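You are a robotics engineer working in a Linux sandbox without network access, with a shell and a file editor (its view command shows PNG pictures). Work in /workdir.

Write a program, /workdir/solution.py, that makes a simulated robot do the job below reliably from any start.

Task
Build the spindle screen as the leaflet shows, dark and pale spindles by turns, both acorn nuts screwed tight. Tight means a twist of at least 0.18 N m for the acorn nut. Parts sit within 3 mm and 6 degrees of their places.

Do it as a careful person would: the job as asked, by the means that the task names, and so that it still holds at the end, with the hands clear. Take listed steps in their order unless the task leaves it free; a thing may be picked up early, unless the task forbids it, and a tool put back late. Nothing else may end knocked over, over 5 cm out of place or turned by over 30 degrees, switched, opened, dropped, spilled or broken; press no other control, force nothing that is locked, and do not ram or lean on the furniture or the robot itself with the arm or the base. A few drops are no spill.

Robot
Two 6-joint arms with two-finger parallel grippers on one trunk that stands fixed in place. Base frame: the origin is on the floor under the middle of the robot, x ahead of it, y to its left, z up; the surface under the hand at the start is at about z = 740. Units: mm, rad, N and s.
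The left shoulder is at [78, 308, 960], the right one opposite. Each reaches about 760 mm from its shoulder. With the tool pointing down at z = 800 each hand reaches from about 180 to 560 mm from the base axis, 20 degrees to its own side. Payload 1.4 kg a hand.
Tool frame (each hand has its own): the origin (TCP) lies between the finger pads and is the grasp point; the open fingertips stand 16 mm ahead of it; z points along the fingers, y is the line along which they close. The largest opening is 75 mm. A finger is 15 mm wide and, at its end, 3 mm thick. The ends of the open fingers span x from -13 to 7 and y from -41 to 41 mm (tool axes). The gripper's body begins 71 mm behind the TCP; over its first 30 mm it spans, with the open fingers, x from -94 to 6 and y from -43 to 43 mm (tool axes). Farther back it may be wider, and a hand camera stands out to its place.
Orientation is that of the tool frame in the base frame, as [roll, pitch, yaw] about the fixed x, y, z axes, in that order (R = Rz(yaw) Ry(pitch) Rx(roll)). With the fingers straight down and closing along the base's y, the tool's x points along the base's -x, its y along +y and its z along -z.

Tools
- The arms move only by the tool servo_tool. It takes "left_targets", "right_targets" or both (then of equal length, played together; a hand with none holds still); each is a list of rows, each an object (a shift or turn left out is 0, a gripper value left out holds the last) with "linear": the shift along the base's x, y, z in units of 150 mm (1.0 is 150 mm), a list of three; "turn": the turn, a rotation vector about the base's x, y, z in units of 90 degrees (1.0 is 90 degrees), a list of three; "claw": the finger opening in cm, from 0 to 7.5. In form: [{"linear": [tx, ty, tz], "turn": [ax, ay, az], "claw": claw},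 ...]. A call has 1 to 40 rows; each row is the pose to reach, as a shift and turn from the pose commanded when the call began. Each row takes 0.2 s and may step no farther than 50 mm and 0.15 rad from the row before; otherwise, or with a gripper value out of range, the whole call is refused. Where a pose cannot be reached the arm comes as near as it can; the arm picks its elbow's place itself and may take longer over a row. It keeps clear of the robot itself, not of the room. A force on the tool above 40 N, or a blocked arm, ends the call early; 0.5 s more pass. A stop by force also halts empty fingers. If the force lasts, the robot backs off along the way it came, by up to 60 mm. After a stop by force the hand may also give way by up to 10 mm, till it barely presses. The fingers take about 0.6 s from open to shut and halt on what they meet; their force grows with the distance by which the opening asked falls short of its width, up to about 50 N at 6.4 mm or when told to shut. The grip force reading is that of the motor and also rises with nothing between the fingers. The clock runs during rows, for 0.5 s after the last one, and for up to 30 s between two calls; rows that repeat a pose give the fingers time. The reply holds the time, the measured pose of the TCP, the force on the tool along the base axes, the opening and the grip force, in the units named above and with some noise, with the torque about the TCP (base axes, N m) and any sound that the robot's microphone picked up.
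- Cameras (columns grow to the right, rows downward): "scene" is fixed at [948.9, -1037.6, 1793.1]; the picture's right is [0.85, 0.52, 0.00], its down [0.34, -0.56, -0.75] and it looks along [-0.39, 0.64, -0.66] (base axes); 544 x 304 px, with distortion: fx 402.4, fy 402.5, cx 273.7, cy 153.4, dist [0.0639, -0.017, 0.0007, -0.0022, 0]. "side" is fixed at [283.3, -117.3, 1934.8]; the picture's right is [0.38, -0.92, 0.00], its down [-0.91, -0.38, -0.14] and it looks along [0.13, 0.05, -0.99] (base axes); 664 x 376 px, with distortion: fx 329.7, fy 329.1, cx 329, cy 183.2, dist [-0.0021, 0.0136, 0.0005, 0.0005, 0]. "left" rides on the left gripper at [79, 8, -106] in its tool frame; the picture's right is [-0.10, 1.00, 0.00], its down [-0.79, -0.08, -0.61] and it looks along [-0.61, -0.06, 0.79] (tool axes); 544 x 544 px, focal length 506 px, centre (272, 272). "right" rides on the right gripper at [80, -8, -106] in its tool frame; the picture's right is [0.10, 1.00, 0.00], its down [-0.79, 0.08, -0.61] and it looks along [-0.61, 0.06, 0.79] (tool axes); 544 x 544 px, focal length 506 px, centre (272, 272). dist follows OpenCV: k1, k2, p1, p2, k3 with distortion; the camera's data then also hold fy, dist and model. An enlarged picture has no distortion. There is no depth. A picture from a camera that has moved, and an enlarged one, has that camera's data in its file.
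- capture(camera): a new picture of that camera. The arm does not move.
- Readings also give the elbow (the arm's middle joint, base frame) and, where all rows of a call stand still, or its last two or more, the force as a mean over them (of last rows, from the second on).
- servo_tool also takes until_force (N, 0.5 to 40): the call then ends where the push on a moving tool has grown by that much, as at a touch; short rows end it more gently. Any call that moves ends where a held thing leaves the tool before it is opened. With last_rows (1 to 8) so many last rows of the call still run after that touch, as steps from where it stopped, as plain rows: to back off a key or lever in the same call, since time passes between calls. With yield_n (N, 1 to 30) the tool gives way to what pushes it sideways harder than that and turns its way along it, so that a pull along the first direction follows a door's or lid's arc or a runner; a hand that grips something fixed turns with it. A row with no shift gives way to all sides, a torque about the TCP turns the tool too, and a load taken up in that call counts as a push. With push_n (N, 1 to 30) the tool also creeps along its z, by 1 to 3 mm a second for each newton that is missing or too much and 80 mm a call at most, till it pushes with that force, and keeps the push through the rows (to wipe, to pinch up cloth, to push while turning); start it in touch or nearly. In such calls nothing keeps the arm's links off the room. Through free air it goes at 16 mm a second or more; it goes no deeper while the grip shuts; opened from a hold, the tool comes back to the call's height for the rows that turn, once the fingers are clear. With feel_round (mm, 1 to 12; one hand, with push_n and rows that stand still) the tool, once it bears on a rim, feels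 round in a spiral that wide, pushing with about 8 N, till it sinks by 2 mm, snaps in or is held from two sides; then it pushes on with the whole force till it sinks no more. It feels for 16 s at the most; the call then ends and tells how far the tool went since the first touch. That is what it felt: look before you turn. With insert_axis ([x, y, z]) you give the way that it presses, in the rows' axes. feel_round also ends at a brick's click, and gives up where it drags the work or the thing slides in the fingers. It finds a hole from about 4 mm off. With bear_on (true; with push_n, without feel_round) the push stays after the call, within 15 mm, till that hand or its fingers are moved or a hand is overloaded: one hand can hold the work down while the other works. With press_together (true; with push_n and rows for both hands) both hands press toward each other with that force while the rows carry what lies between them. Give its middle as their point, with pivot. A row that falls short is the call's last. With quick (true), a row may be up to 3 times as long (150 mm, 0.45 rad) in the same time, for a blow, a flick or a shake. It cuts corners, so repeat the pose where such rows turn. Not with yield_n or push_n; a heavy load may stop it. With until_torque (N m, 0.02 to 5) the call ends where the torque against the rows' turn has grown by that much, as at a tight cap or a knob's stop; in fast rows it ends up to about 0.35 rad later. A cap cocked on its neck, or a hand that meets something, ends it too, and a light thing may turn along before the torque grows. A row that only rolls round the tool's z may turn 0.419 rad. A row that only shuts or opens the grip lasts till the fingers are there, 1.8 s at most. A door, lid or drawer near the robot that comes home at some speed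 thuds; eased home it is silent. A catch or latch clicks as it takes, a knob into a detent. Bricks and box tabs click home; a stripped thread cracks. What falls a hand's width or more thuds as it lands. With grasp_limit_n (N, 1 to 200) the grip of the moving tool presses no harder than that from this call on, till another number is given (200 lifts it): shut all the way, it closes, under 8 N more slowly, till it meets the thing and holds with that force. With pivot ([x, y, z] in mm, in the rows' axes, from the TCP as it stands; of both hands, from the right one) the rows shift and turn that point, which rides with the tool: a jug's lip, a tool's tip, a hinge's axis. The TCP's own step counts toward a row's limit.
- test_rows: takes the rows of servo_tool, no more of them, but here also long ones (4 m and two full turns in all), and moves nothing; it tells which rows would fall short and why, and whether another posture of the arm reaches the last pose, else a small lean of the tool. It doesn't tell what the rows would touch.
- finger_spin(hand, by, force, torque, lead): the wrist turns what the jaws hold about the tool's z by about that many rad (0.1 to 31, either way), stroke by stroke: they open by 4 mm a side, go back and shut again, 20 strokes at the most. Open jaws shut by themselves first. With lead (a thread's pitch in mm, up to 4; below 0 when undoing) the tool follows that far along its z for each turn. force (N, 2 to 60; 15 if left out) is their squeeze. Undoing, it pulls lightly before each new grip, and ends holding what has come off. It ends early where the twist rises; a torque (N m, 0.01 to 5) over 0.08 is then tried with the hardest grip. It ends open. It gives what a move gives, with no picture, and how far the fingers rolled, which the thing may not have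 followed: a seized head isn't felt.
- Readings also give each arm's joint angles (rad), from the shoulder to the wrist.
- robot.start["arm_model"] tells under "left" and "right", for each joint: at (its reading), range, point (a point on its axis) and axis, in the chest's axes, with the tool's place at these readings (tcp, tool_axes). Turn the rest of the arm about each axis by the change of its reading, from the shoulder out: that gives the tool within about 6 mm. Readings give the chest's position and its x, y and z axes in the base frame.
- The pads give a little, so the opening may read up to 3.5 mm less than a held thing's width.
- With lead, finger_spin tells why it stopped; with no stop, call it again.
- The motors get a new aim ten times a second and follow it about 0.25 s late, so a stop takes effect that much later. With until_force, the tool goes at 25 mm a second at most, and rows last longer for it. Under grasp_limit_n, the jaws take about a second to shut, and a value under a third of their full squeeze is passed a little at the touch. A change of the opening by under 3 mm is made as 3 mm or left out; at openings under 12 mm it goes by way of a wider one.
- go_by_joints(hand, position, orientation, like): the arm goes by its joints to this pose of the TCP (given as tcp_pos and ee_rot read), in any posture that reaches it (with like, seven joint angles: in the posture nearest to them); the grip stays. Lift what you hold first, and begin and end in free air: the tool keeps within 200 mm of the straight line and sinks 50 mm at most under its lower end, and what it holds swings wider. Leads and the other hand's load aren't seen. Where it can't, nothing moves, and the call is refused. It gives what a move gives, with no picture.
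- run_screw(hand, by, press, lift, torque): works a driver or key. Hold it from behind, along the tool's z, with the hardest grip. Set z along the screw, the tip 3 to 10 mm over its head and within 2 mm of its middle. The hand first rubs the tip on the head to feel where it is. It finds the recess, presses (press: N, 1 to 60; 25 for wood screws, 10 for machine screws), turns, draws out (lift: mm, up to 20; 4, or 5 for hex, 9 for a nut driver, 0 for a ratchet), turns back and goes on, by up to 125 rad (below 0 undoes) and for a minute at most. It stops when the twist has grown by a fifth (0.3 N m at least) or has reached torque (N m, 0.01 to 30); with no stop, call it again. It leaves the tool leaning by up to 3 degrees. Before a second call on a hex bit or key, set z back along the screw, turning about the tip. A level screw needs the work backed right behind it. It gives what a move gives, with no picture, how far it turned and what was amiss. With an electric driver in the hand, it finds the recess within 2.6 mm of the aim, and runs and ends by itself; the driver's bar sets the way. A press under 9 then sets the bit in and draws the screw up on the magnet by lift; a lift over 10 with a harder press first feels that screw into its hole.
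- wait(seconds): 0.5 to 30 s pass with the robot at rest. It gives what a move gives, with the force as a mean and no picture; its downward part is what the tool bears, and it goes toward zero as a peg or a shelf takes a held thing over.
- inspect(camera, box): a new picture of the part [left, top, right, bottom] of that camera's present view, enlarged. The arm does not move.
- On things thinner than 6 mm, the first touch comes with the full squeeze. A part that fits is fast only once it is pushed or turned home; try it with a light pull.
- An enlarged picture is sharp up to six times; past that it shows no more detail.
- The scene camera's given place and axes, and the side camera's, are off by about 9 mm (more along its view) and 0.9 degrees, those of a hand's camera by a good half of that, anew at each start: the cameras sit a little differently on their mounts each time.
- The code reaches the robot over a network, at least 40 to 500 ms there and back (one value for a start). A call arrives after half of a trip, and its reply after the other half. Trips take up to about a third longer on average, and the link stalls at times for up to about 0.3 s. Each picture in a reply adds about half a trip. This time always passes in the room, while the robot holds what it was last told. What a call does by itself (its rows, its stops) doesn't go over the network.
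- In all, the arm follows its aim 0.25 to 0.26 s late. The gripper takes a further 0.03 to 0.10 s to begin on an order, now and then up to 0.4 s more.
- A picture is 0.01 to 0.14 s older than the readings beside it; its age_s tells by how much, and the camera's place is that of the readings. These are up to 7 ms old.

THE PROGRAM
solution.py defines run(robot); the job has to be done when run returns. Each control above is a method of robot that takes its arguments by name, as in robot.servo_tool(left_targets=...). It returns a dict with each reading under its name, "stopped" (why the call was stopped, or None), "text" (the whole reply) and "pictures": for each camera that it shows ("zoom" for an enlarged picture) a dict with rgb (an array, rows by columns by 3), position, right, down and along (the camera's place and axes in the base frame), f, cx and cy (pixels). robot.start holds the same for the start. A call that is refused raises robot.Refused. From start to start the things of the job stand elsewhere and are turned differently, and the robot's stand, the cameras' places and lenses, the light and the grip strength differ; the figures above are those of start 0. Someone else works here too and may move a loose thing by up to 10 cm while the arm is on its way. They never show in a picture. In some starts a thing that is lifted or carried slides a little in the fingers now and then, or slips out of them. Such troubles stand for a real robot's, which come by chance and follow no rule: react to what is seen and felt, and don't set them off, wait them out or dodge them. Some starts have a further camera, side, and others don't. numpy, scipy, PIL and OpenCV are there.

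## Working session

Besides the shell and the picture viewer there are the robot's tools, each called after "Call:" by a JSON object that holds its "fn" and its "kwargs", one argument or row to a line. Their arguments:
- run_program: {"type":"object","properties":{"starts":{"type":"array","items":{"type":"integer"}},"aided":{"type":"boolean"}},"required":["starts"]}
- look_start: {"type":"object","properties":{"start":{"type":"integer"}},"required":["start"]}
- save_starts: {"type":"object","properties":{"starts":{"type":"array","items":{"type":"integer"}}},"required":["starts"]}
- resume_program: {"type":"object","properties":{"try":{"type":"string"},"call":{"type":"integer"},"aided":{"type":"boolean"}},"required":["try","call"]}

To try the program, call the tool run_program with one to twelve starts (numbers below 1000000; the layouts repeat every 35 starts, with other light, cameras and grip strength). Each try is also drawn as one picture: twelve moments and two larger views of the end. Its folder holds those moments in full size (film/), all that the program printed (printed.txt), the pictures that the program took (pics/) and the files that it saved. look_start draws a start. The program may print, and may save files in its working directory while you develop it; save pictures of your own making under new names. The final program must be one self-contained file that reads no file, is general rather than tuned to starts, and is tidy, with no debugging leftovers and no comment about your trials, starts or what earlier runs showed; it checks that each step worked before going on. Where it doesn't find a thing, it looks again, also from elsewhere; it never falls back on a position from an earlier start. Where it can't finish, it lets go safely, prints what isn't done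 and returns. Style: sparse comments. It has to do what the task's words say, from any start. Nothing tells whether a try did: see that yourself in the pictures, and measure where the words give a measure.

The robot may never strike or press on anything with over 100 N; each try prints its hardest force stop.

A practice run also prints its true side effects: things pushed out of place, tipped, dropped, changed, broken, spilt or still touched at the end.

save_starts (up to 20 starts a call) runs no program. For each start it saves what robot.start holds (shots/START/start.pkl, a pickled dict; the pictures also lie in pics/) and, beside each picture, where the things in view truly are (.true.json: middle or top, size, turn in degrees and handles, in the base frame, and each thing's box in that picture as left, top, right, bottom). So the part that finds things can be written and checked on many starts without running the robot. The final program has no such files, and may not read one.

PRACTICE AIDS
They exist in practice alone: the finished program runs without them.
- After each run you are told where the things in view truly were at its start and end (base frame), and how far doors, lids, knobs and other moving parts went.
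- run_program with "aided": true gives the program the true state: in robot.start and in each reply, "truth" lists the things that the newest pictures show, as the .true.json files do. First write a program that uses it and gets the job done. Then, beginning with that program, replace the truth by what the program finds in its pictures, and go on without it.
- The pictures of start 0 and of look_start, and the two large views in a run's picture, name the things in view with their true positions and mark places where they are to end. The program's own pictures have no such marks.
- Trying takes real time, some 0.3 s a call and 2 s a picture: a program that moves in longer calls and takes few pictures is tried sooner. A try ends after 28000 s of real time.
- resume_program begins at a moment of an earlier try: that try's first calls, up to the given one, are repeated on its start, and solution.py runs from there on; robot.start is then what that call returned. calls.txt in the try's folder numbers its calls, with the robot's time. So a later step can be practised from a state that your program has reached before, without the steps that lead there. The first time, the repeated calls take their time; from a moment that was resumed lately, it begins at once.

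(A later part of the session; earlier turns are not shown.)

```bash
cd /workdir; cat dev/src/3_vision.py dev/src/4_world.py
```

```text
# ---------------------------------------------------------------- pictures

class View:
    """A picture together with the frame of the camera that took it."""

    def __init__(self, name, picture, camera):
        self.name, self.camera, self.rgb = name, camera, picture["rgb"]
        self.f, self.centre = picture["f"], np.array([picture["cx"], picture["cy"]])
        self.size = np.array(self.rgb.shape[1::-1])
        self.light = cv2.GaussianBlur((self.rgb.astype(np.float32) / 255) ** 2.2, (0, 0), 0.7)
        self.maps, self.colours = {}, None

    def eye(self):
        return self.camera.world()[:3, 3]

    def project(self, X):
        C = apply(inv(self.camera.world()), X)
        depth = np.maximum(C[..., 2], 1e-3)
        return C[..., :2] / depth[..., None] * self.f + self.centre, depth

    def covers(self, X, border=4):
        u, depth = self.project(X)
        return (depth > 20) & (u > border).all(-1) & (u < self.size - border).all(-1)

    def flow(self, X):
        """Pixel motion of points for a twist of their body."""
        u, depth = self.project(X)
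        J = np.concatenate([np.tile(self.f * np.eye(2), (len(X), 1, 1)), (self.centre - u)[:, :, None]], 2)
        J = J / depth[:, None, None] @ self.camera.world()[:3, :3].T
        return np.concatenate([J, np.cross(X[:, None], J)], 2)

    def edges(self, u, normal, width):
        """Offset along the normal to the likeliest edge near each pixel, and that edge's strength."""
        reach = int(2 * width.max() + 1)
        k = np.arange(-reach - 0.5, reach + 0.75, 0.5)
        profile = 0
        for aside in (-1.2, 0, 1.2):
            xy = (u - 0.5 + aside * normal[:, ::-1] * (-1, 1))[:, None] + k[:, None] * normal[:, None]
            profile = profile + cv2.remap(self.light, xy.astype(np.float32), None, cv2.INTER_CUBIC,
                                          borderMode=cv2.BORDER_REPLICATE) / 3
        level = 1.8 * (np.maximum(profile, 0).mean((1, 2)) + 0.004) ** 0.55
        G, k = contrast(profile[:, 2:] - profile[:, :-2]) / level[:, None], k[1:-1]
        peak = np.zeros(G.shape, bool)
        peak[:, 1:-1] = (G[:, 1:-1] >= G[:, 2:]) & (G[:, 1:-1] > G[:, :-2])
        merit = peak * G / (G + 0.02) * np.exp(-0.5 * (k / width[:, None]) ** 2)
        i, j = np.arange(len(u)), np.clip(merit.argmax(1), 1, len(k) - 2)
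        a, b, c = G[i, j - 1], G[i, j], G[i, j + 1]
        return k[j] + 0.5 * np.clip(0.5 * (a - c) / (a - 2 * b + c - 1e-9), -1, 1), peak[i, j] * b

    def edge_maps(self, blur):
        """For eight directions, how much each pixel looks like an edge across that direction."""
        if blur not in self.maps:
            image = cv2.GaussianBlur(self.light, (0, 0), 0.8) ** 0.35
            gx, gy = (cv2.Sobel(image, cv2.CV_32F, a, 1 - a) / 8 for a in (1, 0))
            G = np.array([contrast(float(np.cos(a)) * gx + float(np.sin(a)) * gy) for a in np.arange(8) * np.pi / 8])
            G = G / (G + 0.02)
            G = G - 0.8 * np.roll(G, 4, 0)
            self.maps[blur] = np.array([np.pad(cv2.GaussianBlur(g, (0, 0), blur), 1) for g in G])
        return self.maps[blur]

    def tints(self, X):
        """Log red/green, log green/blue and brightness where a grid of points shows."""
        image = cv2.GaussianBlur(self.rgb.astype(np.float32), (0, 0), 0.7) + 4
        u = np.clip(self.project(X)[0] - 0.5, -9, 9999).astype(np.float32)
        r, g, b = cv2.split(cv2.remap(image, u, None, cv2.INTER_LINEAR, borderMode=cv2.BORDER_REPLICATE))
        return np.log(r / g), np.log(g / b), g


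def contrast(change):
    grey = change.mean(-1)
    return np.sqrt(grey ** 2 + 6 * ((change - grey[..., None]) ** 2).mean(-1))


class Grid:
    """Cells over the table top, as seen from above."""

    CELL = 3.0
    ORIGIN = np.array([90.0, -720.0])
    SHAPE = (270, 480)

    @classmethod
    def points(cls, height):
        xy = np.moveaxis(np.indices(cls.SHAPE), 0, -1) * cls.CELL + cls.ORIGIN
        return np.dstack([xy, np.full(cls.SHAPE, TABLE + height)])

    @classmethod
    def cells(cls, X):
        return np.round((X[..., :2] - cls.ORIGIN) / cls.CELL).astype(int)

    @staticmethod
    def fill(image, cells, value=1):
        return cv2.fillConvexPoly(image, cv2.convexHull(np.int32(cells[:, ::-1])), value)

    @classmethod
    def cover(cls, shapes):
        mask = np.zeros(cls.SHAPE, np.uint8)
        for points in shapes:
            cls.fill(mask, cls.cells(points))
        return mask > 0

    @classmethod
    def distance(cls, mask):
        return cls.CELL * np.minimum(cv2.distanceTransform(np.uint8(mask == 0), cv2.DIST_L2, 5), 999)

    @classmethod
    def grown(cls, mask, mm):
        return cls.distance(mask) <= mm

    @classmethod
    def read(cls, image, X):
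        return image[tuple(np.moveaxis(np.clip(cls.cells(X), 0, np.subtract(cls.SHAPE, 1)), -1, 0))]


class Vision:
    GOOD = 0.42
    LEVEL = 11.0

    def __init__(self, belief, arms, bodies):
        self.belief, self.arms, self.bodies = belief, arms, bodies
        self.random = np.random.default_rng(0)
        self.table_tint = {}

    def hidden(self, view, X, bodies=()):
        eye = view.eye()
        hidden = TRUNK.platform.hides(X, eye)
        for frame, solids in [(b, b.solids) for b in bodies] + [(a, a.fingers + [PALM]) for a in self.arms]:
            back = inv(frame.world())
            local, local_eye = apply(back, X), apply(back, eye)
            for solid in solids:
                hidden |= solid.hides(local, local_eye)
        depth = norm(X - eye, axis=1)
        ray = (X - eye) / depth[:, None]
        for arm in self.arms:
            for ball in arm.link_balls(arm.world()) if view.camera.parent is not arm else ():
                along = ray @ (ball[:3] - eye)
                through = ((ball[:3] - eye) ** 2).sum() - along ** 2 < (ball[3] + 8) ** 2
                hidden |= through & (along > 0) & (along < depth)
        return hidden

    def outlines(self, view, bodies, screened=True):
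        """For each body in view: points of its outline in its own frame, and their normals in the picture."""
        eye, rows, near = view.eye(), [], []
        for body in self.bodies if screened else bodies:
            W = body.world()
            if not body.present() or not view.covers(apply(W, np.vstack([body.points, body.balls[:, :3]])), -150).any():
                continue
            near.append(body)
            step = np.clip(10 * norm(W[:3, 3] - eye) / view.f, 3, 14)
            for shape in body.solids + body.rims if body in bodies else ():
                for X, D, N in shape.outline(apply(inv(W), eye), step):
                    rows.append(np.c_[X, apply(W, X), D @ W[:3, :3].T, N @ W[:3, :3].T, np.full(len(X), len(near) - 1)])
        rows = np.vstack(rows + [np.zeros((0, 13))])
        rows = rows[view.covers(rows[:, 3:6])]
        if screened and len(rows):
            X = rows[:, 3:6]
            rows = rows[~self.hidden(view, X + 0.4 * rows[:, 9:12] + 0.5 * unit(eye - X), near)]
        along = view.project(rows[:, 3:6] + 0.1 * rows[:, 6:9])[0] - view.project(rows[:, 3:6])[0]
        normal = unit(along[:, ::-1] * (1, -1))
        return {body: (rows[k, :3], normal[k]) for i, body in enumerate(near) if (k := rows[:, 12] == i).sum() >= 6}

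    def align(self, view, outlines, P):
        """Random search over the few ways in which these outlines may be far off, as P has it."""
        X = np.vstack([apply(body.world(), local) for body, (local, _) in outlines.items()])
        normal = np.vstack([n for _, n in outlines.values()])
        owner = np.repeat(np.arange(len(outlines)), [len(n) for _, n in outlines.values()])
        k = self.random.permutation(len(X))[:300]
        A = np.array([body.twists() - view.camera.twists() for body in outlines])
        G = (view.flow(X[k]) @ A[owner[k]]).reshape(2 * len(k), -1)
        variance, modes = np.linalg.eigh(G @ P @ G.T) if len(k) < 60 else self.main_modes(G, P)
        keep = np.flatnonzero(variance > 1.8 ** 2 * len(k))[::-1][:6]
        if not len(keep):
            return np.zeros(len(P)), P
        modes, size = modes[:, keep], np.sqrt(variance[keep])
        pixels = size / np.sqrt(len(k))
        u = view.project(X[k])[0]
        direction = np.round(np.arctan2(normal[k, 1], normal[k, 0]) / (np.pi / 8)).astype(int) % 8
        z = 1.3 * self.random.normal(size=(int(np.clip(30 * np.prod(pixels / 1.5), 300, 9000)), len(keep)))
        for blur, stride in ((3.0, 3.0), (3.0, 2.0), (1.2, 1.2), (1.2, 0.6), (1.2, 0.0)):
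            v = np.clip(u + (z @ (modes * size).T).reshape(len(z), -1, 2) + 1, 0, view.size + 1).astype(int)
            merit = view.edge_maps(blur)[direction, v[..., 1], v[..., 0]].mean(1) - 0.002 * (z * z).sum(1)
            best = z[np.argsort(-merit)[:25]]
            z = np.vstack([best, np.repeat(best, 40, 0) + self.random.normal(size=(1000, len(keep))) * stride / pixels])
        gain = P @ G.T @ modes / size
        return gain @ best[0], P - gain * (1 - (1.5 / pixels) ** 2) @ gain.T

    @staticmethod
    def main_modes(G, P):
        Q, R = np.linalg.qr(G)
        variance, modes = np.linalg.eigh(R @ P @ R.T)
        return variance, Q @ modes

    def fit(self, view, bodies, first_guess=None, screened=True):
        """Fits the bodies' outlines to the picture. Gives each one's match, and the surprise in it."""
        belief = self.belief
        moved, P = np.zeros(len(belief.P)), belief.P if first_guess is None else first_guess
        outlines = self.outlines(view, bodies, screened)
        standing = [body for body in outlines if not any(body.parent is arm for arm in self.arms)]
        for group in [standing, standing] + [[body] for body in outlines]:
            if any(self.blur(view, body, outlines[body][0], P) > 3 for body in group if body in outlines):
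                delta, narrowed = self.align(view, {body: outlines[body] for body in group if body in outlines}, P)
                belief.nudge(delta)
                moved = moved + delta
                P = narrowed + (0.02 * P if group is standing else 0)
                if group is standing:
                    outlines = self.outlines(view, bodies, screened)
        match, surprise = {}, 0.0
        for k, width in enumerate((4, 3, 2.2, 1.6, 1.2, 1, 1)):
            if k in (0, 4):
                outlines = self.outlines(view, bodies, screened)
            information, pull, match = np.zeros(P.shape), np.zeros(len(P)), {}
            for body, (local, normal) in outlines.items():
                X, A = apply(body.world(), local), body.twists() - view.camera.twists()
                u, depth = view.project(X)
                rough = np.hypot(0.8, 0.12 * view.f / depth)
                offset, strength = view.edges(u, normal, np.hypot(width, 0.5 * rough))
                weight = strength / (strength + 0.02) / (1 + (offset / (0.55 * width)) ** 2) / rough ** 2
                weight *= min(1.0, 80 / len(X)) / width
                H = np.einsum("ni,nij->nj", normal, view.flow(X))
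                normal_matrix = H.T @ (weight[:, None] * H)
                information += A.T @ normal_matrix @ A
                pull += A.T @ (H.T @ (weight * offset) + normal_matrix @ A @ moved)
                match[body] = np.mean((np.abs(offset) < rough) * np.clip(strength / 0.015 - 0.4, 0, 1)), len(X)
            P = belief.posterior(information)
            belief.nudge(P @ pull - moved)
            moved = P @ pull
            surprise = moved @ (pull - information @ moved)
        belief.P = P
        return match, surprise

    @staticmethod
    def blur(view, body, local, P):
        H = view.flow(apply(body.world(), local[::4])).reshape(-1, 6)
        A = body.twists() - view.camera.twists()
        return np.sqrt(2 * np.mean((H @ (A @ P @ A.T) * H).sum(1)))

    def colours(self, view):
        """What each cell of the table looks like, as masks."""
        if view.colours is None or way(view.colours[0], view.camera.world()) > 2:
            view.colours = view.camera.world(), self.classify(view)
        return view.colours[1]

    def classify(self, view):
        X = Grid.points(self.LEVEL)
        seen = view.covers(X, 1)
        seen[seen] = ~self.hidden(view, X[seen])
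        a, b, level = view.tints(X)
        if view.name not in self.table_tint:
            k = seen & (X[..., 0] > 250) & (level > 45)
            counts, *bins = np.histogram2d(a[k], b[k], 70, [(-0.7, 0.7)] * 2)
            i, j = np.unravel_index(cv2.GaussianBlur(counts, (0, 0), 1).argmax(), counts.shape)
            k &= np.hypot(a - bins[0][i] - 0.01, b - bins[1][j] - 0.01) < 0.06
            self.table_tint[view.name] = [np.median(c[k]) for c in (a, b, level)]
        a0, b0, level0 = self.table_tint[view.name]
        a, b = a - a0, b - b0
        table = seen & (np.abs(a + b) < 0.2) & (np.abs(a - b) < 0.2)
        red = seen & (a > 0.36) & (a > 0.2 + 0.42 * b)
        yellow = seen & ~red & (b > 0.42) & (a > 0.15)
        bright = seen & ~(table | red | yellow) & (level > 0.4 * level0)
        return {"table": table, "red": red, "yellow": yellow, "bright": bright}

    def shadow(self, view, X):
        """Where points seem to lie on the level that the search looks at."""
        eye = view.eye()
        return eye + (X - eye) * ((TABLE + self.LEVEL - eye[2]) / np.minimum(X[:, 2] - eye[2], -20))[:, None]

    def search(self, view, colours, body, top, near=None):
        """Best place of a standing body by colour: its merit, its pose, and how sure that is."""
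        X = Grid.points(0)
        allowed = Grid.grown(top, 6) if near is None else norm(X - near[:3, 3], axis=2) < 135
        taken = Grid.cover(self.shadow(view, apply(other.world(), solid.points))
                           for other in self.bodies if other is not body and other.present() for solid in other.solids)
        taken = Grid.grown(taken, 3) & ~colours["table"]
        free = ~taken & Grid.grown(top, 25)
        red, yellow, bright = (np.float32(colours[name] & free) for name in ("red", "yellow", "bright"))
        table, seen = np.float32(colours["table"]), np.float32(sum(colours.values()) > 0)
        likeness = {"red": red - 0.5 * yellow - 0.5 * bright, "yellow": yellow + 0.3 * red - 0.3 * bright,
                    "bright": bright + 0.5 * (yellow - red)}
        layers = [likeness[name] - table - 0.5 * seen * ~free for name, _ in body.patches]
        layers.append(table - red - yellow + 0.5 * seen * ~free * (1 - table))
        hits = np.argwhere((likeness[body.patches[0][0]] > 0.5) & Grid.grown(allowed, np.abs(body.points).max()))
        if len(hits) < 12:
            return 0.0, pose(), np.zeros(3)
        half = int(np.hypot(*body.points[:, :2].max(0)) / Grid.CELL) + 18
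        lo, hi = np.maximum(hits.min(0) - half // 2, 0), hits.max(0) + half // 2
        crop = np.s_[lo[0]:hi[0], lo[1]:hi[1]]
        middle = X[tuple(np.median(hits, 0).astype(int))][:2] if near is None else near[:2, 3]
        round_body = isinstance(body.solids[0], Lathe)
        yaws = np.arange(0, 180, 2.5) * DEG if near is None else yaw_of(near) + np.arange(-45, 46, 2.5) * DEG
        yaws = yaws[:1] if round_body else yaws
        merits = []
        for yaw in yaws:
            stencil = np.zeros((2 * half + 1,) * 2, np.uint8)
            for k, (_, points) in enumerate(body.patches):
                shape = self.shadow(view, apply(flat(*middle, yaw), points))[:, :2] - middle
                Grid.fill(stencil, np.round(shape / Grid.CELL) + half, k + 1)
            core = stencil * ~Grid.grown(stencil == 0, 4)
            ring = Grid.grown(stencil, 14) & ~Grid.grown(stencil, 4)
            parts = [core == k + 1 for k in range(len(body.patches))] + [ring]
            shares = [0.55 / len(body.patches)] * len(body.patches) + [0.45]
            merit = 0
            for layer, part, share in zip(layers, parts, shares):
                fits, shown = (cv2.filter2D(np.float32(image[crop]), -1, np.float32(part / max(part.sum(), 1)),
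                                            borderType=cv2.BORDER_CONSTANT) for image in (layer, seen))
                merit = merit + share * fits * (0.7 / np.maximum(shown, 0.35) + 0.3)
            merits.append(merit)
        merits = np.where(allowed[crop], merits, -1)
        k, i, j = np.nonzero(merits >= merits.max() - 0.015)
        close = np.c_[X[crop][i, j, :2], yaws[k]]
        best = close[merits[k, i, j].argmax()]
        T = flat(*best)
        off = np.c_[(close[:, :2] - best[:2]) @ T[:2, :2], wrap(close[:, 2] - best[2], np.pi)]
        off = off[np.hypot(off[:, 0], off[:, 1]) < np.abs(body.points).max()]
        return merits.max(), T, np.hypot(np.sqrt((off ** 2).mean(0)), (4, 4, (15 if round_body else 1.5) * DEG))


class World(Vision):
    """The kit's parts, and how pictures find and follow them."""

    STANDING = spread(40, 0.05, 0.03, 10)
    SEATED = spread(0.25, 0.3, 1.0, 0)
    ON_ITS_SIDE = pose((-14, 0, 13), rot((0, np.pi / 2, 0)))
    failures = 0

    def __init__(self, start):
        belief = Belief()
        arms = [Arm(belief, name, start) for name in ("left", "right")]
        self.cameras = {name: Frame(belief, None, camera_pose(picture), spread(8, 14, 0.8, 0.8))
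                        for name, picture in start["pictures"].items() if name in ("scene", "side")}
        self.plinth, self.pierced, self.inlaid = make_plinth(belief), make_rail(belief, False), make_rail(belief, True)
        self.racks = {shade: make_rack(belief, shade) for shade in SPINDLE_HALF}
        self.nuts = [make_nut(belief) for _ in range(2)]
        self.loose = [self.plinth, self.pierced, self.inlaid, *self.racks.values(), *self.nuts]
        self.spindles = []
        for (shade, rack), (x, y) in itertools.product(self.racks.items(), SLOTS):
            self.spindles.append(make_spindle(belief, shade))
            self.spindles[-1].put(rack, pose((x, y, PIN)), self.SEATED)
        super().__init__(belief, arms, self.loose + self.spindles)
        self.bare = np.zeros(Grid.SHAPE, bool)

    def riders(self, body):
        return [other for other in self.bodies if other.parent is body and other.known]

    def family(self, body):
        return [body] + [kin for rider in self.riders(body) for kin in self.family(rider)]

    def pooled(self, match, body):
        """The match of a body together with all that stands on it, and how many points that rests on."""
        rows = np.array([match[kin] for kin in self.family(body) if kin in match] + [(0, 1e-6)])
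        return np.average(rows[:, 0], weights=np.minimum(rows[:, 1], 60)), rows[:, 1].sum()

    def calibrate_camera(self, arm, view):
        """Places a hand's camera by the fingers that it sees."""
        hulls = [Hull((FINGER + (0, arm.opening / 2, 0)) * (1, side, 1), FINGER_EDGES) for side in (1, -1)]
        fingers = Body(self.belief, "fingers", hulls)
        fingers.put(arm, pose(), np.zeros(6))
        saved = self.belief.save()
        if self.fit(view, [fingers], screened=False)[0].get(fingers, (0,))[0] < 0.75:
            self.belief.restore(saved)
            return False
        return True

    def unsettle(self, body, shift, turn):
        """A held part may slide between the pads and swivel about their middle, but hardly move across them."""
        x, y, z, middle = inv(body.T)[:3].T
        swivel = turn * DEG * np.r_[np.cross(middle, y), y]
        ways = np.array([np.r_[shift * x, 0, 0, 0], np.r_[shift * z, 0, 0, 0], swivel])
        self.belief.P[np.ix_(body.slots, body.slots)] += ways.T @ ways

    def study(self, view):
        """Updates the belief from a picture. Gives, for each body in view, whether it was there."""
        belief = self.belief
        for body in self.bodies:
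            if body.present():
                body.loosen(spread(0.05, 0, 0, 0.02) if body.parent is None else
                            spread(0.15, 0.15, 0.2, 0.1) if body.parent in self.arms else spread(0.02, 0.02, 0.1, 0))
        saved = belief.save()
        match, surprise = self.fit(view, self.bodies)
        poor = [body for body, (merit, _) in match.items() if merit < self.least_match(body)]
        if not poor and surprise < 45:
            return dict.fromkeys(match, True)
        belief.restore(saved)
        if surprise >= 45:
            for body in match:
                body.loosen(spread(3, 0, 0, 0.7) if body.parent is None else
                            spread(0.7, 0.7, 1, 0.5) if body.parent in self.arms else spread(0.2, 1, 1.5, 0))
                if body.parent in self.arms:
                    self.unsettle(body, 1.5, 2)
            if view.camera.parent is not None:
                view.camera.parent.loosen(2 * Arm.WANDER)
        gone = [body for body in self.loose + self.spindles if body.parent is None and body.known
                and self.pooled(match, body)[0] < self.least_match(body) and self.pooled(match, body)[1] > 1]
        rest = [body for body in match if body not in poor and body.root() not in gone]
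        there = dict.fromkeys(match, False)
        there.update(self.verdicts(self.fit(view, rest)[0]))
        for body in gone:
            if self.pooled(match, body)[1] >= 12:
                there.update(self.refit(view, body, spread(4, 0, 0, 1.2)) or self.find(view, body, body.T))
        for body in poor:
            if body.parent is None:
                there[body] |= body not in gone
            elif not there[body] and (body.root() not in gone or there.get(body.root())):
                sd = spread(1.5, 1.5, 2.5, 1.5) if body.parent in self.arms else spread(0.3, 3, 2, 0)
                there.update(self.refit(view, body, sd))
        for rack in self.racks.values():
            seen = [there[spindle] for spindle in self.riders(rack) if spindle in there]
            if there.get(rack) and len(seen) > 2 and np.mean(seen) < 0.5:
                there.update(self.find(view, rack, rack.T))
        return there

    def may_have_fallen(self, body):
        return self.failures > 0 and body in self.nuts and body.parent is None

    def least_match(self, body):
        """A nut on its side still looks much like an upright one."""
        return self.GOOD + 0.15 * self.may_have_fallen(body)

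    def verdicts(self, match):
        return {body: merit >= self.GOOD for body, (merit, _) in match.items()}

    def refit(self, view, body, sd):
        saved = self.belief.save()
        body.loosen(sd)
        if body.parent in self.arms:
            self.unsettle(body, 5, 8)
        match = self.fit(view, self.family(body))[0]
        if self.pooled(match, body)[0] >= self.GOOD + 0.15:
            return {**self.verdicts(match), body: True}
        self.belief.restore(saved)
        return {}

    def table_top(self, colours=None):
        """The table's outline, as far as it has been seen."""
        bare = np.uint8(self.bare if colours is None else self.bare | colours["table"])
        broad = cv2.morphologyEx(bare, cv2.MORPH_OPEN, np.ones((15, 15)))
        _, labels, stats, _ = cv2.connectedComponentsWithStats(broad)
        area = np.r_[0, stats[1:, cv2.CC_STAT_AREA]]
        cells = np.argwhere((area > 0.15 * area.max())[labels])
        return Grid.fill(np.zeros(Grid.SHAPE, np.uint8), cells) > 0 if len(cells) else bare > 0

    def find(self, view, body, near=None):
        """Looks for a standing body, anywhere or around its last place. Gives what was then matched."""
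        saved, best = self.belief.save(), (self.GOOD + (0.16 if body is self.pierced else 0.08), None, {})
        body.known = False
        colours = self.colours(view)
        merit, T, sd = self.search(view, colours, body, self.table_top(colours), near)
        is_rack = body in self.racks.values()
        # With nothing else to mistake it for, a poorer likeness will do.
        unmistakable = near is not None or body is self.inlaid or sum(not other.known for other in self.loose) == 1
        likely = merit > (0.43 if unmistakable else 0.6) and sd[0] < 15
        if body in (self.pierced, self.inlaid):
            likely = likely and self.rail_at(view, colours, T) is body
        if is_rack and likely and near is None and all(len(self.riders(rack)) == 7 for rack in self.racks.values()):
            body = self.racks[self.shade_at(view, colours, T)]
        if likely and not body.known:
            places = [T, T @ flat(0, 0, np.pi, 0)] if is_rack or self.riders(body) else [T]
            if self.may_have_fallen(body) and view.name not in self.cameras:
                places += [T @ flat(0, 0, yaw * DEG, 0) @ self.ON_ITS_SIDE for yaw in range(0, 360, 30)]
            for place in places:
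                self.belief.restore(saved)
                body.put(None, place, self.STANDING)
                B = np.linalg.solve(body.own_twists(), body.twists() - view.camera.twists())[body.axes()[[0, 1, 5]]]
                start = self.belief.posterior(B.T / sd ** 2 @ B)
                match = self.fit(view, self.family(body), start)[0]
                if body in match and match[body][0] >= self.GOOD:
                    worth = 0.5 * match[body][0] + 0.5 * np.mean([m for m, _ in match.values()])
                    former = saved[1][self.belief.frames.index(body)]["T"]
                    worth += -0.06 if body.fallen() else 0.03 * np.cos(yaw_of(body.T) - yaw_of(former))
                    if worth > best[0]:
                        best = worth, self.belief.save(), self.verdicts(match)
        self.belief.restore(best[1] or saved)
        return best[2]

    def rail_at(self, view, colours, T):
        """The pierced rail shows bare wood along the middle of its top."""
        X = self.shadow(view, apply(T, [(x, y, RAIL_HEIGHT) for x in range(-135, 136, 5) for y in (-3, 0, 3)]))
        seen = Grid.read(sum(colours.values()) > 0, X)
        if seen.mean() < 0.15:
            return None
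        return self.pierced if Grid.read(colours["red"], X)[seen].mean() > 0.5 else self.inlaid

    def shade_at(self, view, colours, T):
        """A rack with dark spindles shows patches of dark brown."""
        cells = Grid.cover([apply(T, corners((-95, -47, 0), (95, 47, 0)))])
        level = view.tints(Grid.points(self.LEVEL))[2]
        dark = colours["red"] & (level < 0.6 * np.median(level[cells & colours["yellow"]]))
        return "dark" if dark[cells].mean() > 0.05 else "pale"

    def explore(self, view):
        """Studies a picture, and searches all of it for the parts that are still missing."""
        there = self.study(view)
        for body in self.loose + list(self.racks.values()):
            if not body.known:
                there.update(self.find(view, body))
        self.bare |= self.colours(view)["table"]
        return there
```

```bash
cd /workdir; sed -n 811,896p dev/src/6_job.py; cat dev/src/5_motion.py
```

```text
    def check_screen(self):
        for body in self.nuts + [self.inlaid]:
            body.loosen(spread(0.1, 1, 0.3, 0))
        seen = set()
        for arm, (aside, distance) in itertools.product(self.arms, ((0, 330), (150, 220))):
            point = self.plinth.at(0, 0, 130 + aside / 3) + (0, aside * arm.side, 0)
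            there = self.look_at(arm, point, distance, -12 * self.failures, 22)
            seen |= {body for body in there if there[body]}
        places = {self.pierced: LOWER_LEVEL, self.inlaid: UPPER_LEVEL, self.nuts[0]: NUT_HOME, self.nuts[1]: NUT_HOME}
        note("CHECK", [nut.T[2, 3].round(2) for nut in self.nuts], difference(pose(UPPER_LEVEL * UP), self.inlaid.T), difference(pose(LOWER_LEVEL * UP), self.pierced.T))
        for body in self.spindles + list(places):
            if body not in seen or body in places and not self.sits(body, pose(places[body] * UP)):
                raise Trouble(f"the {body.name} is not seen in its place")

    def give_up(self):
        """Puts down what the hands hold, in its place if that can be done, and takes them away."""
        for arm in self.arms:
            with suppress(Exception):
                if arm.held:
                    self.put_back(arm)
        for arm in self.arms:
            with suppress(Exception):
                if arm.held:
                    self.lower_to_rest(arm)
                    self.let_go(arm, None, arm.held.world(), self.STANDING)
        with suppress(Exception):
            self.stand_clear()

    def lower_to_rest(self, arm):
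        self.nudge(arm, -4 * UP)
        idle = arm.force[2]
        for _ in range(90):
            if arm.held.at()[2] > TABLE - 2 and arm.force[2] - idle < 8:
                self.nudge(arm, -4 * UP)

    def recover(self, trouble):
        for arm in self.arms:
            if arm.held and (self.failures % 2 == 0 or getattr(trouble, "suspect", None) is arm.held):
                self.put_back(arm)
        self.stand_clear()
        suspect = getattr(trouble, "suspect", None)
        for body in dict.fromkeys([suspect.root(), suspect]) if suspect else ():
            if body.present() and not isinstance(body.parent, Arm) and not self.confirm(body):
                self.forget(body)
        # A trouble that keeps coming back may lie in a part that was mistaken.
        for body in [self.pierced, self.inlaid, *self.nuts] if self.failures == 3 else ():
            if body.known and body.parent is None:
                self.forget(body)
        self.find_missing()
        if self.riders(self.plinth) and not any(arm.held for arm in self.arms):
            self.bring_plinth(slack=30)

    def persist(self, step):
        """Does a step, sorting out what went wrong between tries."""
        trouble, self.dead_ends = None, []
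        for self.failures in range(7):
            try:
                if trouble:
                    self.recover(trouble)
                return step()
            except Exception as error:
                print(f"Trouble: {error}.")
                note("TROUBLE", repr(error), "" if isinstance(error, Trouble) else __import__("traceback").format_exc())
                trouble = error
        raise Trouble(str(trouble))


def run(robot):
    builder = Builder(robot)
    steps = list(builder.steps())
    for k, (name, step) in enumerate(steps):
        try:
            builder.persist(step)
        except Trouble as trouble:
            builder.give_up()
            print(f"Stopped at {name}: {trouble}. Not done: {', '.join(name for name, _ in steps[k:])}.")
            return
    print("The screen is built and both nuts are tight.")


def fmt6(v):
    return v[:3].round(1).tolist(), np.degrees(v[3:]).round(1).tolist()


def note(*values):
    pass
# ---------------------------------------------------------------- moving and looking

def gaps(poses, balls, parts, cloud, walls):
    """For each pose, the least gap from its balls and solid parts to a cloud of balls and to solid walls."""
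    distance, nearest = cKDTree(cloud[:, :3]).query(balls[..., :3], 3)
    gap = (np.min([(distance - cloud[nearest, 3]).min(-1)] + [wall.distance(balls[..., :3]) for wall in walls], 0)
           - balls[..., 3]).min(1)
    for T, solid in parts:
        X = apply(poses @ T, solid.points)
        gap = np.min([gap] + [wall.distance(X).min(1) for wall in walls], 0)
        lo, hi = X.min(1), X.max(1)
        near = cloud[((cloud[:, :3] > lo.min(0) - 80) & (cloud[:, :3] < hi.max(0) + 80)).all(1)]
        pad = near[:, 3:] + 30
        k, j = np.nonzero(((near[:, :3] + pad > lo[:, None]) & (near[:, :3] - pad < hi[:, None])).all(2))
        if len(k):
            back = inv(poses @ T)[k]
            local = np.einsum("nab,nb->na", back[:, :3, :3], near[j, :3]) + back[:, :3, 3]
            np.minimum.at(gap, k, solid.distance(local) - near[j, 3])
    return gap


class Motion(World):
    """Moves that keep clear of what the world holds, and pictures that keep it up to date."""

    def __init__(self, robot):
        super().__init__(robot.start)
        self.robot, self.dead_ends = robot, []
        self.sizes = {name: np.array(picture["rgb"].shape[1::-1]) for name, picture in robot.start["pictures"].items()}
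        self.wide = {name: View(name, robot.start["pictures"][name], camera) for name, camera in self.cameras.items()}

    def other(self, arm):
        return self.arms[arm is self.arms[0]]

    def call(self, control, **arguments):
        reply = getattr(self.robot, control)(**arguments)
        for arm in self.arms:
            arm.update(reply)
        return reply

    def send(self, commands, claw=None, **options):
        """Plays commanded poses, one a row. Gives whether they all ran."""
        count = max(len(poses) for poses in commands.values())
        for first in range(0, count, 24):
            rows, last = {}, {}
            for arm, poses in commands.items():
                poses = [arm.within_limits(poses[min(k, len(poses) - 1)]) for k in range(first, min(first + 24, count))]
                changes = [difference(arm.command, T) for T in poses]
                rows[arm.name + "_targets"] = [{"linear": list(c[:3] / 150), "turn": list(c[3:] / (np.pi / 2)),
                                                **({} if claw is None else {"claw": claw / 10})} for c in changes]
                last[arm] = poses[-1]
            reply = self.call("servo_tool", **rows, **options)
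            halted = bool(reply["stopped"]) or "short by" in reply["text"]
            for arm in commands:
                arm.command = arm.reading if halted else last[arm]
            self.check_holds()
            if halted:
                return False
        return True

    def check_holds(self):
        for arm in self.arms:
            if arm.held and arm.opening < 4:
                body, arm.held = arm.held, None
                self.forget(body)
                self.claw([arm], 40)
                raise Trouble(f"the {body.name} slipped out of the fingers")

    def forget(self, body):
        body.place(None, body.world(), np.zeros(6))
        body.known = False

    def follow(self, paths, claw=None, step=22.0, free=True, **options):
        """Takes tools through true poses, in step. In free air, notes how far they rest from their commands."""
        commands = {arm: [arm.command] for arm in paths}
        for stage in zip(*paths.values()):
            goals = {arm: shifted(arm.reading_for(T), arm.lag) for arm, T in zip(paths, stage)}
            count = int(max(way(commands[arm][-1], T) for arm, T in goals.items()) / step) + 1
            for arm, T in goals.items():
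                commands[arm] += between(commands[arm][-1], T, count)
        done = self.send({arm: poses[claw is None:] + poses[-1:] for arm, poses in commands.items()}, claw, **options)
        for arm in paths if done and free else ():
            arm.lag = difference(arm.reading, arm.command)
        return done

    def nudge(self, arm, shift, step=8.0, **options):
        poses = line(arm.command, pose(shift) @ arm.command, step)
        return self.send({arm: poses + poses[-1:]}, **options)

    def claw(self, arms, opening, **options):
        self.send({arm: [arm.command] * 2 for arm in arms}, opening, **options)

    def steer(self, goals, point=(0, 0, 0), turn=(0, 0, 0), drop=False, **options):
        """Takes up part of the way to true poses; with friction in the joints, all of it would overshoot."""
        commands = {}
        for arm, goal in goals.items():
            T = arm.world()
            lever = T[:3, :3] @ point
            shift = (apply(goal, point) - apply(T, point)) * (0.6, 0.6, 1 if drop else 0.7)
            spin = difference(T, goal)[3:] * turn
            poses = line(arm.command, shifted(arm.command, np.r_[shift - np.cross(spin, lever), spin]), 9)
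            commands[arm] = poses + poses[-1:]
        return self.send(commands, **options)

    def settle(self, arm, goal, within=1.2, tries=5):
        for _ in range(tries):
            off = difference(arm.world(), goal)
            askew = norm(off[3:]) > 1.2 * DEG
            if norm(off[:3]) < within and not askew or not self.steer({arm: goal}, turn=0.6 * askew):
                break
        return norm(difference(arm.world(), goal)[:3])

    def obstacles(self, arm, ignore=(), alone=False):
        clouds = [body.cloud() + (0, 0, 0, 10 * isinstance(body.parent, Arm)) for body in self.bodies
                  if body.present() and body.parent is not arm and body not in ignore]
        for body, height in [(self.plinth, ROD_TOP)] + [(rack, 90) for rack in self.racks.values()]:
            if not body.known:
                anywhere = itertools.product(range(330, 700, 30), range(-570, 571, 30))
                clouds.append(np.array([(x, y, TABLE + height - 25, 25) for x, y in anywhere]))
        if not alone:
            clouds.append(self.other(arm).cloud() + (0, 0, 0, 8))
        return np.vstack(clouds + [TRUNK.cloud])

    def room(self, arm, poses, cloud, opening=None, load=None, floor=0.0):
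        """For each tool pose, the least gap to anything and how far inside the arm's reach it lies."""
        poses = np.asarray(poses)
        reach, links = arm.reach(poses)
        hand = [(pose(), solid) for solid in (arm.fingers if opening is None else fingers_at(opening)) + [PALM]]
        carried = [(load.T, solid) for solid in load.solids] if load else []
        gap = gaps(poses, np.concatenate([links[:, 3:], arm.hand_balls(poses)], 1), hand + carried, cloud,
                   TRUNK.solids + [Box((-2000, -2000, 0), (2000, 2000, TABLE + floor))])
        # The robot keeps clear of its own body by its readings.
        near = poses[:, 0, 3] < 370
        if near.any():
            read = arm.reading_for(poses[near])
            gap[near] = np.minimum(gap[near], gaps(read, arm.hand_balls(read), hand, GUARD.cloud, GUARD.solids))
        # Poses like one that the arm has failed to get to are a last resort.
        for T in (T for owner, T in self.dead_ends if owner is arm):
            radius = min(60, norm(arm.world()[:3, 3] - T[:3, 3]) - 2)
            like = (norm(poses[:, :3, 3] - T[:3, 3], axis=1) < radius) & ((poses * T)[:, :3, :3].sum((1, 2)) > 2.85)
            gap[like] = np.minimum(gap[like], 1.7)
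        return np.minimum(gap, 25), reach

    def route(self, arm, goal, wanted=14.0):
        """A clear path: straight out from the start, through joint space, straight in to the goal."""
        start, cloud = arm.world(), self.obstacles(arm)
        (first, last), (start_reach, goal_reach) = self.room(arm, [start, goal], cloud, load=arm.held)
        least_reach = min(3, start_reach - 1, goal_reach - 1)

        def clear(path):
            if not path:
                return True
            gap, reach = self.room(arm, path, cloud, load=arm.held)
            p = np.array(path)[:, :3, 3]
            need = np.minimum(first + 0.12 * norm(p - start[:3, 3], axis=1),
                              last + 0.12 * norm(p - goal[:3, 3], axis=1))
            return (gap >= np.minimum(wanted, need - 2)).all() and (reach >= least_reach).all()

        def doors(T):
            ends = [raised(T, 25), backed(T, 45), raised(T, 60), backed(raised(T, 25), 70), raised(T, 110),
                    backed(T, 130)]
            paths = [line(T, end, 12) for end in ends]
            for k in range(8 if wanted < 10 else 0):
                aside = pose(rot(k * 45 * DEG * UP) @ (40, 0, 10)) @ T
                paths.append(line(T, aside, 12) + line(aside, raised(aside, 100), 12))
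            return [[T]] + [[T] + path for path in paths if clear(path)]

        exits, entries = doors(start), doors(goal)
        pairs = sorted(itertools.product(exits, entries), key=lambda pair: len(pair[0]) + len(pair[1]))
        for k in range(len(pairs) + 150):
            out, back = pairs[k] if k < len(pairs) else pairs[self.random.integers(len(pairs))]
            postures = [arm.posture(out[-1]), arm.posture(back[-1])]
            if k >= len(pairs):
                via = np.average(postures, 0, self.random.uniform(0.1, 1, 2))
                via += self.random.normal((0, -0.2, -0.15, 0.1, 0, 0), (0.3, 0.25, 0.25, 0.3, 0.2, 0.3))
                postures.insert(1, np.clip(via, LOWEST + 0.1, HIGHEST - 0.1))
            middle = [T for a, b in zip(postures, postures[1:]) for T in arm.sweep(a, b)]
            if clear(middle[::3]) and clear(middle):
                return out[1:] + out[1:][-1:] + middle + back[:0:-1] + back[:1]
        return None

    def try_travel(self, arm, goal, opening=None):
        """Goes to a pose, if there is a way. The fingers narrow before the way, and widen after it."""
        if opening is not None and opening < arm.opening - 3:
            self.claw([arm], opening)
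        path = self.route(arm, goal)
        if path is None and not self.is_parked(self.other(arm)) and not self.other(arm).held:
            self.park(self.other(arm))
            path = self.route(arm, goal)
        path = path or self.route(arm, goal, 7.0)
        if path is None:
            note("NO WAY", arm.name, goal[:3, 3])
            self.dead_ends.append((arm, goal))
            return False
        arm.trail = arm.trail[-5:] + [[arm.world()] + path]
        self.go_along(arm, path)
        if opening is not None and opening > arm.opening + 3:
            self.claw([arm], opening)
        return True

    def travel(self, arm, goal, opening=None):
        if not self.try_travel(arm, goal, opening):
            raise Trouble(f"there is no clear way for the {arm.name} arm")

    def go_along(self, arm, path):
        """Follows a path, and backs off along it if stopped."""
        passed = [arm.world()] + path
        if not self.follow({arm: path}):
            k = np.argmin([way(arm.world(), T) for T in passed])
            note("STOPPED", arm.name, k, len(path), arm.world()[:3, 3], np.degrees(arm.posture(arm.world())))
            self.dead_ends.append((arm, passed[min(k + 2, len(path))]))
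            self.follow({arm: passed[max(k - 6, 0):k + 1][::-1]})
            raise Trouble(f"the {arm.name} arm was stopped on its way")

    @staticmethod
    def rest_pose(arm):
        return tool_pose((200, arm.side * 560, 1000), arm.side * 1.1, 0.2)

    def is_parked(self, arm):
        return norm(difference(arm.world(), self.rest_pose(arm))[:3]) < 60

    def park(self, arm):
        for _ in range(7):
            if self.is_parked(arm):
                return
            if not arm.held and arm.squeeze > 10 and arm.opening > 4:
                self.claw([arm], min(arm.opening + 18, 75))
            rest = self.rest_pose(arm)
            path = self.route(arm, rest) or self.route(arm, rest, 5.0) or self.way_back(arm)
            if path is None:
                break
            self.go_along(arm, path)
        raise Trouble(f"the {arm.name} arm can't get clear")

    def way_back(self, arm):
        """The arm's last way in reverse, if that is still free."""
        if arm.trail:
            path = line(arm.world(), arm.trail[-1][-1]) + arm.trail[-1][-2::-1]
            gap = self.room(arm, [arm.world()] + path, self.obstacles(arm), load=arm.held)[0]
            note("WAY BACK", arm.name, gap[0], gap.min())
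            if gap.min() > min(gap[0], 0) - 2:
                arm.trail.pop()
                return path
        return None

    def stand_clear(self):
        """Parks the empty hands; one may have to go before the other can."""
        empty = [arm for arm in self.arms if not arm.held]
        for arm in empty:
            with suppress(Trouble):
                self.park(arm)
        for arm in empty:
            self.park(arm)

    def snap(self, arm):
        picture = self.robot.capture(camera=arm.name)["pictures"][arm.name]
        arm.read(camera_pose(picture) @ inv(arm.mount))
        return View(arm.name, picture, arm.camera)

    def zoom(self, name, points):
        u = self.wide[name].project(np.array(points, float))[0]
        lo, hi = np.clip(u.min(0), 0, self.sizes[name] - 20), np.clip(u.max(0), 20, self.sizes[name])
        picture = self.robot.inspect(camera=name, box=[int(v) for v in (*lo, *hi)])["pictures"]["zoom"]
        return View(name, picture, self.cameras[name])

    def look(self, arm):
        view = self.snap(arm)
        if not arm.calibrated and arm.opening > 70:
            arm.calibrated = self.calibrate_camera(arm, view)
        return self.study(view) if all(body.known for body in self.bodies) else self.explore(view)

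    def viewpoint(self, arm, point, distance, turn=0.0, slope=50.0, alone=False):
        """A tool pose whose camera sees the point, from about that far, that way round and that steeply."""
        ray = np.array([-np.sin(30 * DEG), 0, np.cos(30 * DEG)])
        poses, costs = [], []
        for far, swing, lean in itertools.product((1, 1.2, 1.45, 1.8, 2.3), range(-100, 101, 20), range(-20, 51, 10)):
            T = tool_pose((0, 0, 0), arm.bearing(point) + swing * DEG, lean * DEG)
            T[:3, 3] = point - T[:3, :3] @ (far * distance * ray + arm.mount[:3, 3])
            poses.append(T)
            costs.append(3 * np.log(far) + abs(swing - turn) / 40 + abs(60 - lean - slope) / 25)
        poses, costs = np.array(poses), np.array(costs)
        k = arm.reach(poses)[0] > 12
        k &= ~TRUNK.platform.hides(apply(poses, arm.mount[None, :3, 3])[:, 0], point - (20, 0, 0))
        gap = self.room(arm, poses[k], self.obstacles(arm, alone=alone), 75, arm.held)[0] if k.any() else [0]
        return poses[k][np.argmin(costs[k] + 100 * (gap < 22))] if max(gap) >= 22 else None

    def look_at(self, arm, point, distance=260.0, turn=0.0, slope=50.0):
        for _ in range(0 if arm.held else 3):
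            T = self.viewpoint(arm, point, distance, turn, slope, alone=not self.other(arm).held)
            if T is None:
                break
            if self.room(arm, [T], self.obstacles(arm), 75)[0][0] < 20:
                self.park(self.other(arm))
            if self.try_travel(arm, T, 75):
                return self.look(arm)
        return {}
```

```bash
cd /workdir; grep -n "def make_rail" -A32 dev/src/1_base.py; grep -n "def make_nut" -A14 dev/src/1_base.py; grep -n "class Body" -A60 dev/src/1_base.py; cat dev/t_miss.py; cat dev/full.py; cat dev/wrap.py
```

```text
403:def make_rail(belief, inlaid):
404-    rims = [Rim((x, 0, RAIL_HEIGHT), 5.9 if inlaid else 5.7) for x in (-ROD_X, ROD_X)]
405-    if inlaid:
406-        bar, slab = Box((-185, -13, 0), (185, 13, 13)), Box((-190, -17, 13), (190, 17, RAIL_HEIGHT))
407-        inlay = corners((-145, -10, RAIL_HEIGHT), (145, 10, RAIL_HEIGHT))
408-        return Body(belief, "inlaid rail", [slab, bar], rims,
409-                    [("red", np.vstack([bar.points, slab.points])), ("bright", inlay)])
410-    bar = Box((-185, -13, 0), (185, 13, RAIL_HEIGHT))
411-    rims += [Rim((x, 0, RAIL_HEIGHT), 4.5) for x in HOLES]
412-    return Body(belief, "pierced rail", [bar], rims, [("red", bar.points)])
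413-
414-
415-def make_rack(belief, shade):
416-    block = Box((-98, -50, 0), (98, 50, 20))
417-    return Body(belief, shade + " rack", [block], [], [("yellow", block.points)])
418-
419-
420-def make_spindle(belief, shade):
421-    half = SPINDLE_HALF[shade]
422-    profile = half + [(r, SPINDLE_LENGTH - z) for r, z in half[-2::-1]]
423-    return Body(belief, shade + " spindle", [Lathe(profile)])
424-
425-
426-def make_nut(belief):
427-    acorn = Lathe(NUT_PROFILE)
428-    return Body(belief, "nut", [acorn], [], [("yellow", acorn.points)])
429-
430-
426:def make_nut(belief):
427-    acorn = Lathe(NUT_PROFILE)
428-    return Body(belief, "nut", [acorn], [], [("yellow", acorn.points)])
429-
430-
345:class Body(Frame):
346-    def __init__(self, belief, name, solids, rims=(), patches=()):
347-        super().__init__(belief, None, pose(), np.zeros(6))
348-        self.name, self.solids, self.rims, self.patches = name, solids, list(rims), patches
349-        self.known = False
350-        self.points = np.vstack([solid.points for solid in solids])
351-        self.balls = np.vstack([solid.balls() for solid in solids if type(solid) is not Hull] or [np.zeros((0, 4))])
352-
353-    def put(self, parent, T, sd):
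354-        self.place(parent, T, sd)
355-        self.known = True
356-
357-    def fallen(self):
358-        return self.parent is None and tilt_of(self.T) > 60 * DEG
359-
360-    def axes(self):
361-        """Which of its own axes lie across and upward; on its side, its x stands for its z."""
362-        return np.array([2, 1, 0, 5, 4, 3] if self.fallen() else range(6))
363-
364-    def loosen(self, sd):
365-        super().loosen(np.array(sd)[self.axes()])
366-
367-    def present(self):
368-        return self.known and (not isinstance(self.parent, Body) or self.parent.present())
369-
370-    def root(self):
371-        return self.parent.root() if isinstance(self.parent, Body) else self
372-
373-    def at(self, *point):
374-        return apply(self.world(), point or (0, 0, 0))
375-
376-    def cloud(self, T=None):
377-        return np.c_[apply(self.world() if T is None else T, self.balls[:, :3]), self.balls[:, 3]]
378-
379-
380-class Trunk:
381-    """The robot's platform, shoulders and mast."""
382-
383-    def __init__(self, front):
384-        self.platform = Box((-300, -432, 795), (front, 432, 859))
385-        posts = [(60, -300, 1010, 42), (60, 300, 1010, 42), (-45, 0, 1500, 52)]
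386-        self.solids = [self.platform] + [Lathe([(r, 859), (r, top)], (x, y, 0)) for x, y, top, r in posts]
387-        rim = [(front, y) for y in range(-432, 433, 9)] + [(x, y) for x in range(0, front, 9) for y in (-432, 432)]
388-        self.cloud = np.array([(x, y, z, 0) for x, y in rim for z in (795, 859)] +
389-                              [(x, y, z, r) for x, y, top, r in posts for z in range(870, top - 10, 20)], float)
390-
391-
392-# With a margin for what the cameras don't know of its place, and as the robot's own guard has it.
393-TRUNK, GUARD = Trunk(170), Trunk(162)
394-
395-
396-def make_plinth(belief):
397-    solids = [Box((-200, -50, 0), (200, 50, 20), 4), Box((-190, -26, 20), (190, 26, PLINTH_TOP))]
398-    rods = [Lathe(ROD_PROFILE, (x, 0, 0)) for x in (-ROD_X, ROD_X)]
399-    return Body(belief, "plinth", solids + rods, [Rim((x, 0, PLINTH_TOP), 4.2) for x in HOLES],
400-                [("red", np.vstack([solid.points for solid in solids]))])
401-
402-
403-def make_rail(belief, inlaid):
404-    rims = [Rim((x, 0, RAIL_HEIGHT), 5.9 if inlaid else 5.7) for x in (-ROD_X, ROD_X)]
405-    if inlaid:
import sys; sys.path.insert(0,'/workdir/dev')
from wrap import *
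import main as M
def run(robot,ck='/workdir/runs/027_start1168/ck_19.pkl',end=1):
    w=begin(robot,resume=ck)
    S={'n':0}
    aim,eh=M.Handling.aim,M.Handling.end_heights
    def aim2(s,arm,site,tool):
        if S['n']<2 and site[2,3]>TABLE+100:
            site=site@pose((end*ROD_X,0,0))@flat(0,0,0.9*DEG,0)@pose((-end*ROD_X,0,0))
        return aim(s,arm,site,tool)
    def eh2(s,arm):
        h=eh(s,arm); S['n']+=1
        return h*0 if S['n']==2 else h
    M.Handling.aim,M.Handling.end_heights=aim2,eh2
    def job():
        name,step=list(w.steps())[19]
        try: w.persist(step)
        except Trouble as e: note('GAVE UP',name,e); w.give_up(); return
        print('DONE')
    guarded(job)
import sys; sys.path.insert(0,'/workdir/dev')
from wrap import *
import main as M
def run(robot,resume=None,skip=0):
    w=begin(robot,resume=resume)
    def job():
        for k,(name,step) in enumerate(w.steps()):
            if k<skip: continue
            note('=====',k,name)
            try: w.persist(step)
            except Trouble as e: note('GAVE UP',name,e); print('GAVE UP',name,e); w.give_up(); return
            checkpoint(w,'%02d'%(k+1))
        print('DONE')
    guarded(job)
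"""dev wrapper: logging, overlays, checkpoints"""
import sys,os,copy,traceback,io; sys.path.insert(0,'/workdir/dev')
from util import *
import main as M
class Rec:
    def __init__(s,robot): s.r=robot; s.start=robot.start; s.Refused=robot.Refused; s.n=0; s.t=0; s.truth=None
    def __getattr__(s,name):
        f=getattr(s.r,name)
        def g(**k):
            s.n+=1; r=f(**k); s.t=r.get('time',s.t); s.truth=r.get('truth') or s.truth
            if r.get('stopped') or 'short by' in r['text'] or name not in('servo_tool','capture','inspect','test_rows'): note('!!',name,r.get('stopped'),[l for l in r['text'].split('\n') if not l.startswith(('left_','right_','chest','time'))])
            elif any(x in r['text'] for x in('thud','click','crack','sound','heard')): note('SOUND',[l for l in r['text'].split('\n') if not l.startswith(('left_','right_','chest','time'))])
            return r
        return g
REC=None; LOG=None; T0=time.time(); NP=[0]
def fmt(v):
    if isinstance(v,(float,np.floating)): return '%.2f'%v
    if isinstance(v,np.ndarray) and v.shape==(6,): return '%s %s'%(v[:3].round(1),np.degrees(v[3:]).round(1))
    if isinstance(v,np.ndarray): return str(v.round(1))
    if isinstance(v,Body): return v.name
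    return str(v)
def note(*a):
    line='[%d %.0fs] '%(REC.n if REC else 0,REC.t if REC else 0)+' '.join(fmt(v) for v in a)
    if LOG: LOG.write(line+'\n'); LOG.flush()
    else: print(line)
M.note=note
def dump(w,path,extra=None):
    r=w.robot; w.robot=None; wide=w.wide
    try: pickle.dump((w,extra),open(path,'wb'))
    finally: w.robot=r
def slim(view):
    return dict(name=view.name,png=cv2.imencode('.png',view.rgb)[1],f=view.f,cx=view.centre[0],cy=view.centre[1])
def load(path):
    w,p=pickle.load(open(path,'rb'))
    if isinstance(p,dict) and 'png' in p:
        cam=w.cameras[p['name']] if p['name'] in w.cameras else w.arms[p['name']=='right'].camera
        return w,View(p['name'],{**p,'rgb':cv2.imdecode(p['png'],1)},cam)
    return w,p
def instrument(keep=True):
    os.makedirs('ov',exist_ok=True); depth=[0]
    def wrapm(name):
        f=getattr(World,name)
        def g(w,view,*a,**k):
            if depth[0]: return f(w,view,*a,**k)
            NP[0]+=1; n=NP[0]; t=time.process_time()
            if keep: dump(w,'ov/%03d.pkl'%n,slim(view))
            C=view.camera.world(); depth[0]=1
            try: th=f(w,view,*a,**k)
            finally: depth[0]=0
            d=difference(C,view.camera.world())
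            note('  pic',n,view.name,name,'%.1fs'%(time.process_time()-t),'jump %.1f %.1f'%(np.linalg.norm(d[:3]),np.degrees(np.linalg.norm(d[3:]))),'n',len(th),'bad',[b.name for b in th if not th[b]])
            cv2.imwrite('ov/%03d.jpg'%n,overlay(w,view,th,text='%d %s'%(n,view.name))[...,::-1],[1,88])
            return th
        setattr(World,name,g)
    wrapm('study'); wrapm('explore')
def begin(robot,keep=True,resume=None):
    global REC,LOG
    REC=Rec(robot); LOG=open('log.txt','w'); instrument(keep)
    if resume:
        w,n=pickle.load(open(resume,'rb')); w.robot=REC; REC.n=n
        for a in w.arms: a.update(robot.start); a.__dict__.setdefault("calibrated",True)
    else: w=M.Builder(REC)
    return w
def checkpoint(w,name):
    dump(w,'ck_%s.pkl'%name,REC.n); note('CHECKPOINT',name,REC.n)
def guarded(f):
    try: f()
    except Exception: note('CRASH',traceback.format_exc()); print(traceback.format_exc()[-600:])
    note('END real %.0fs cpu %.0fs'%(time.time()-T0,time.process_time()))
```

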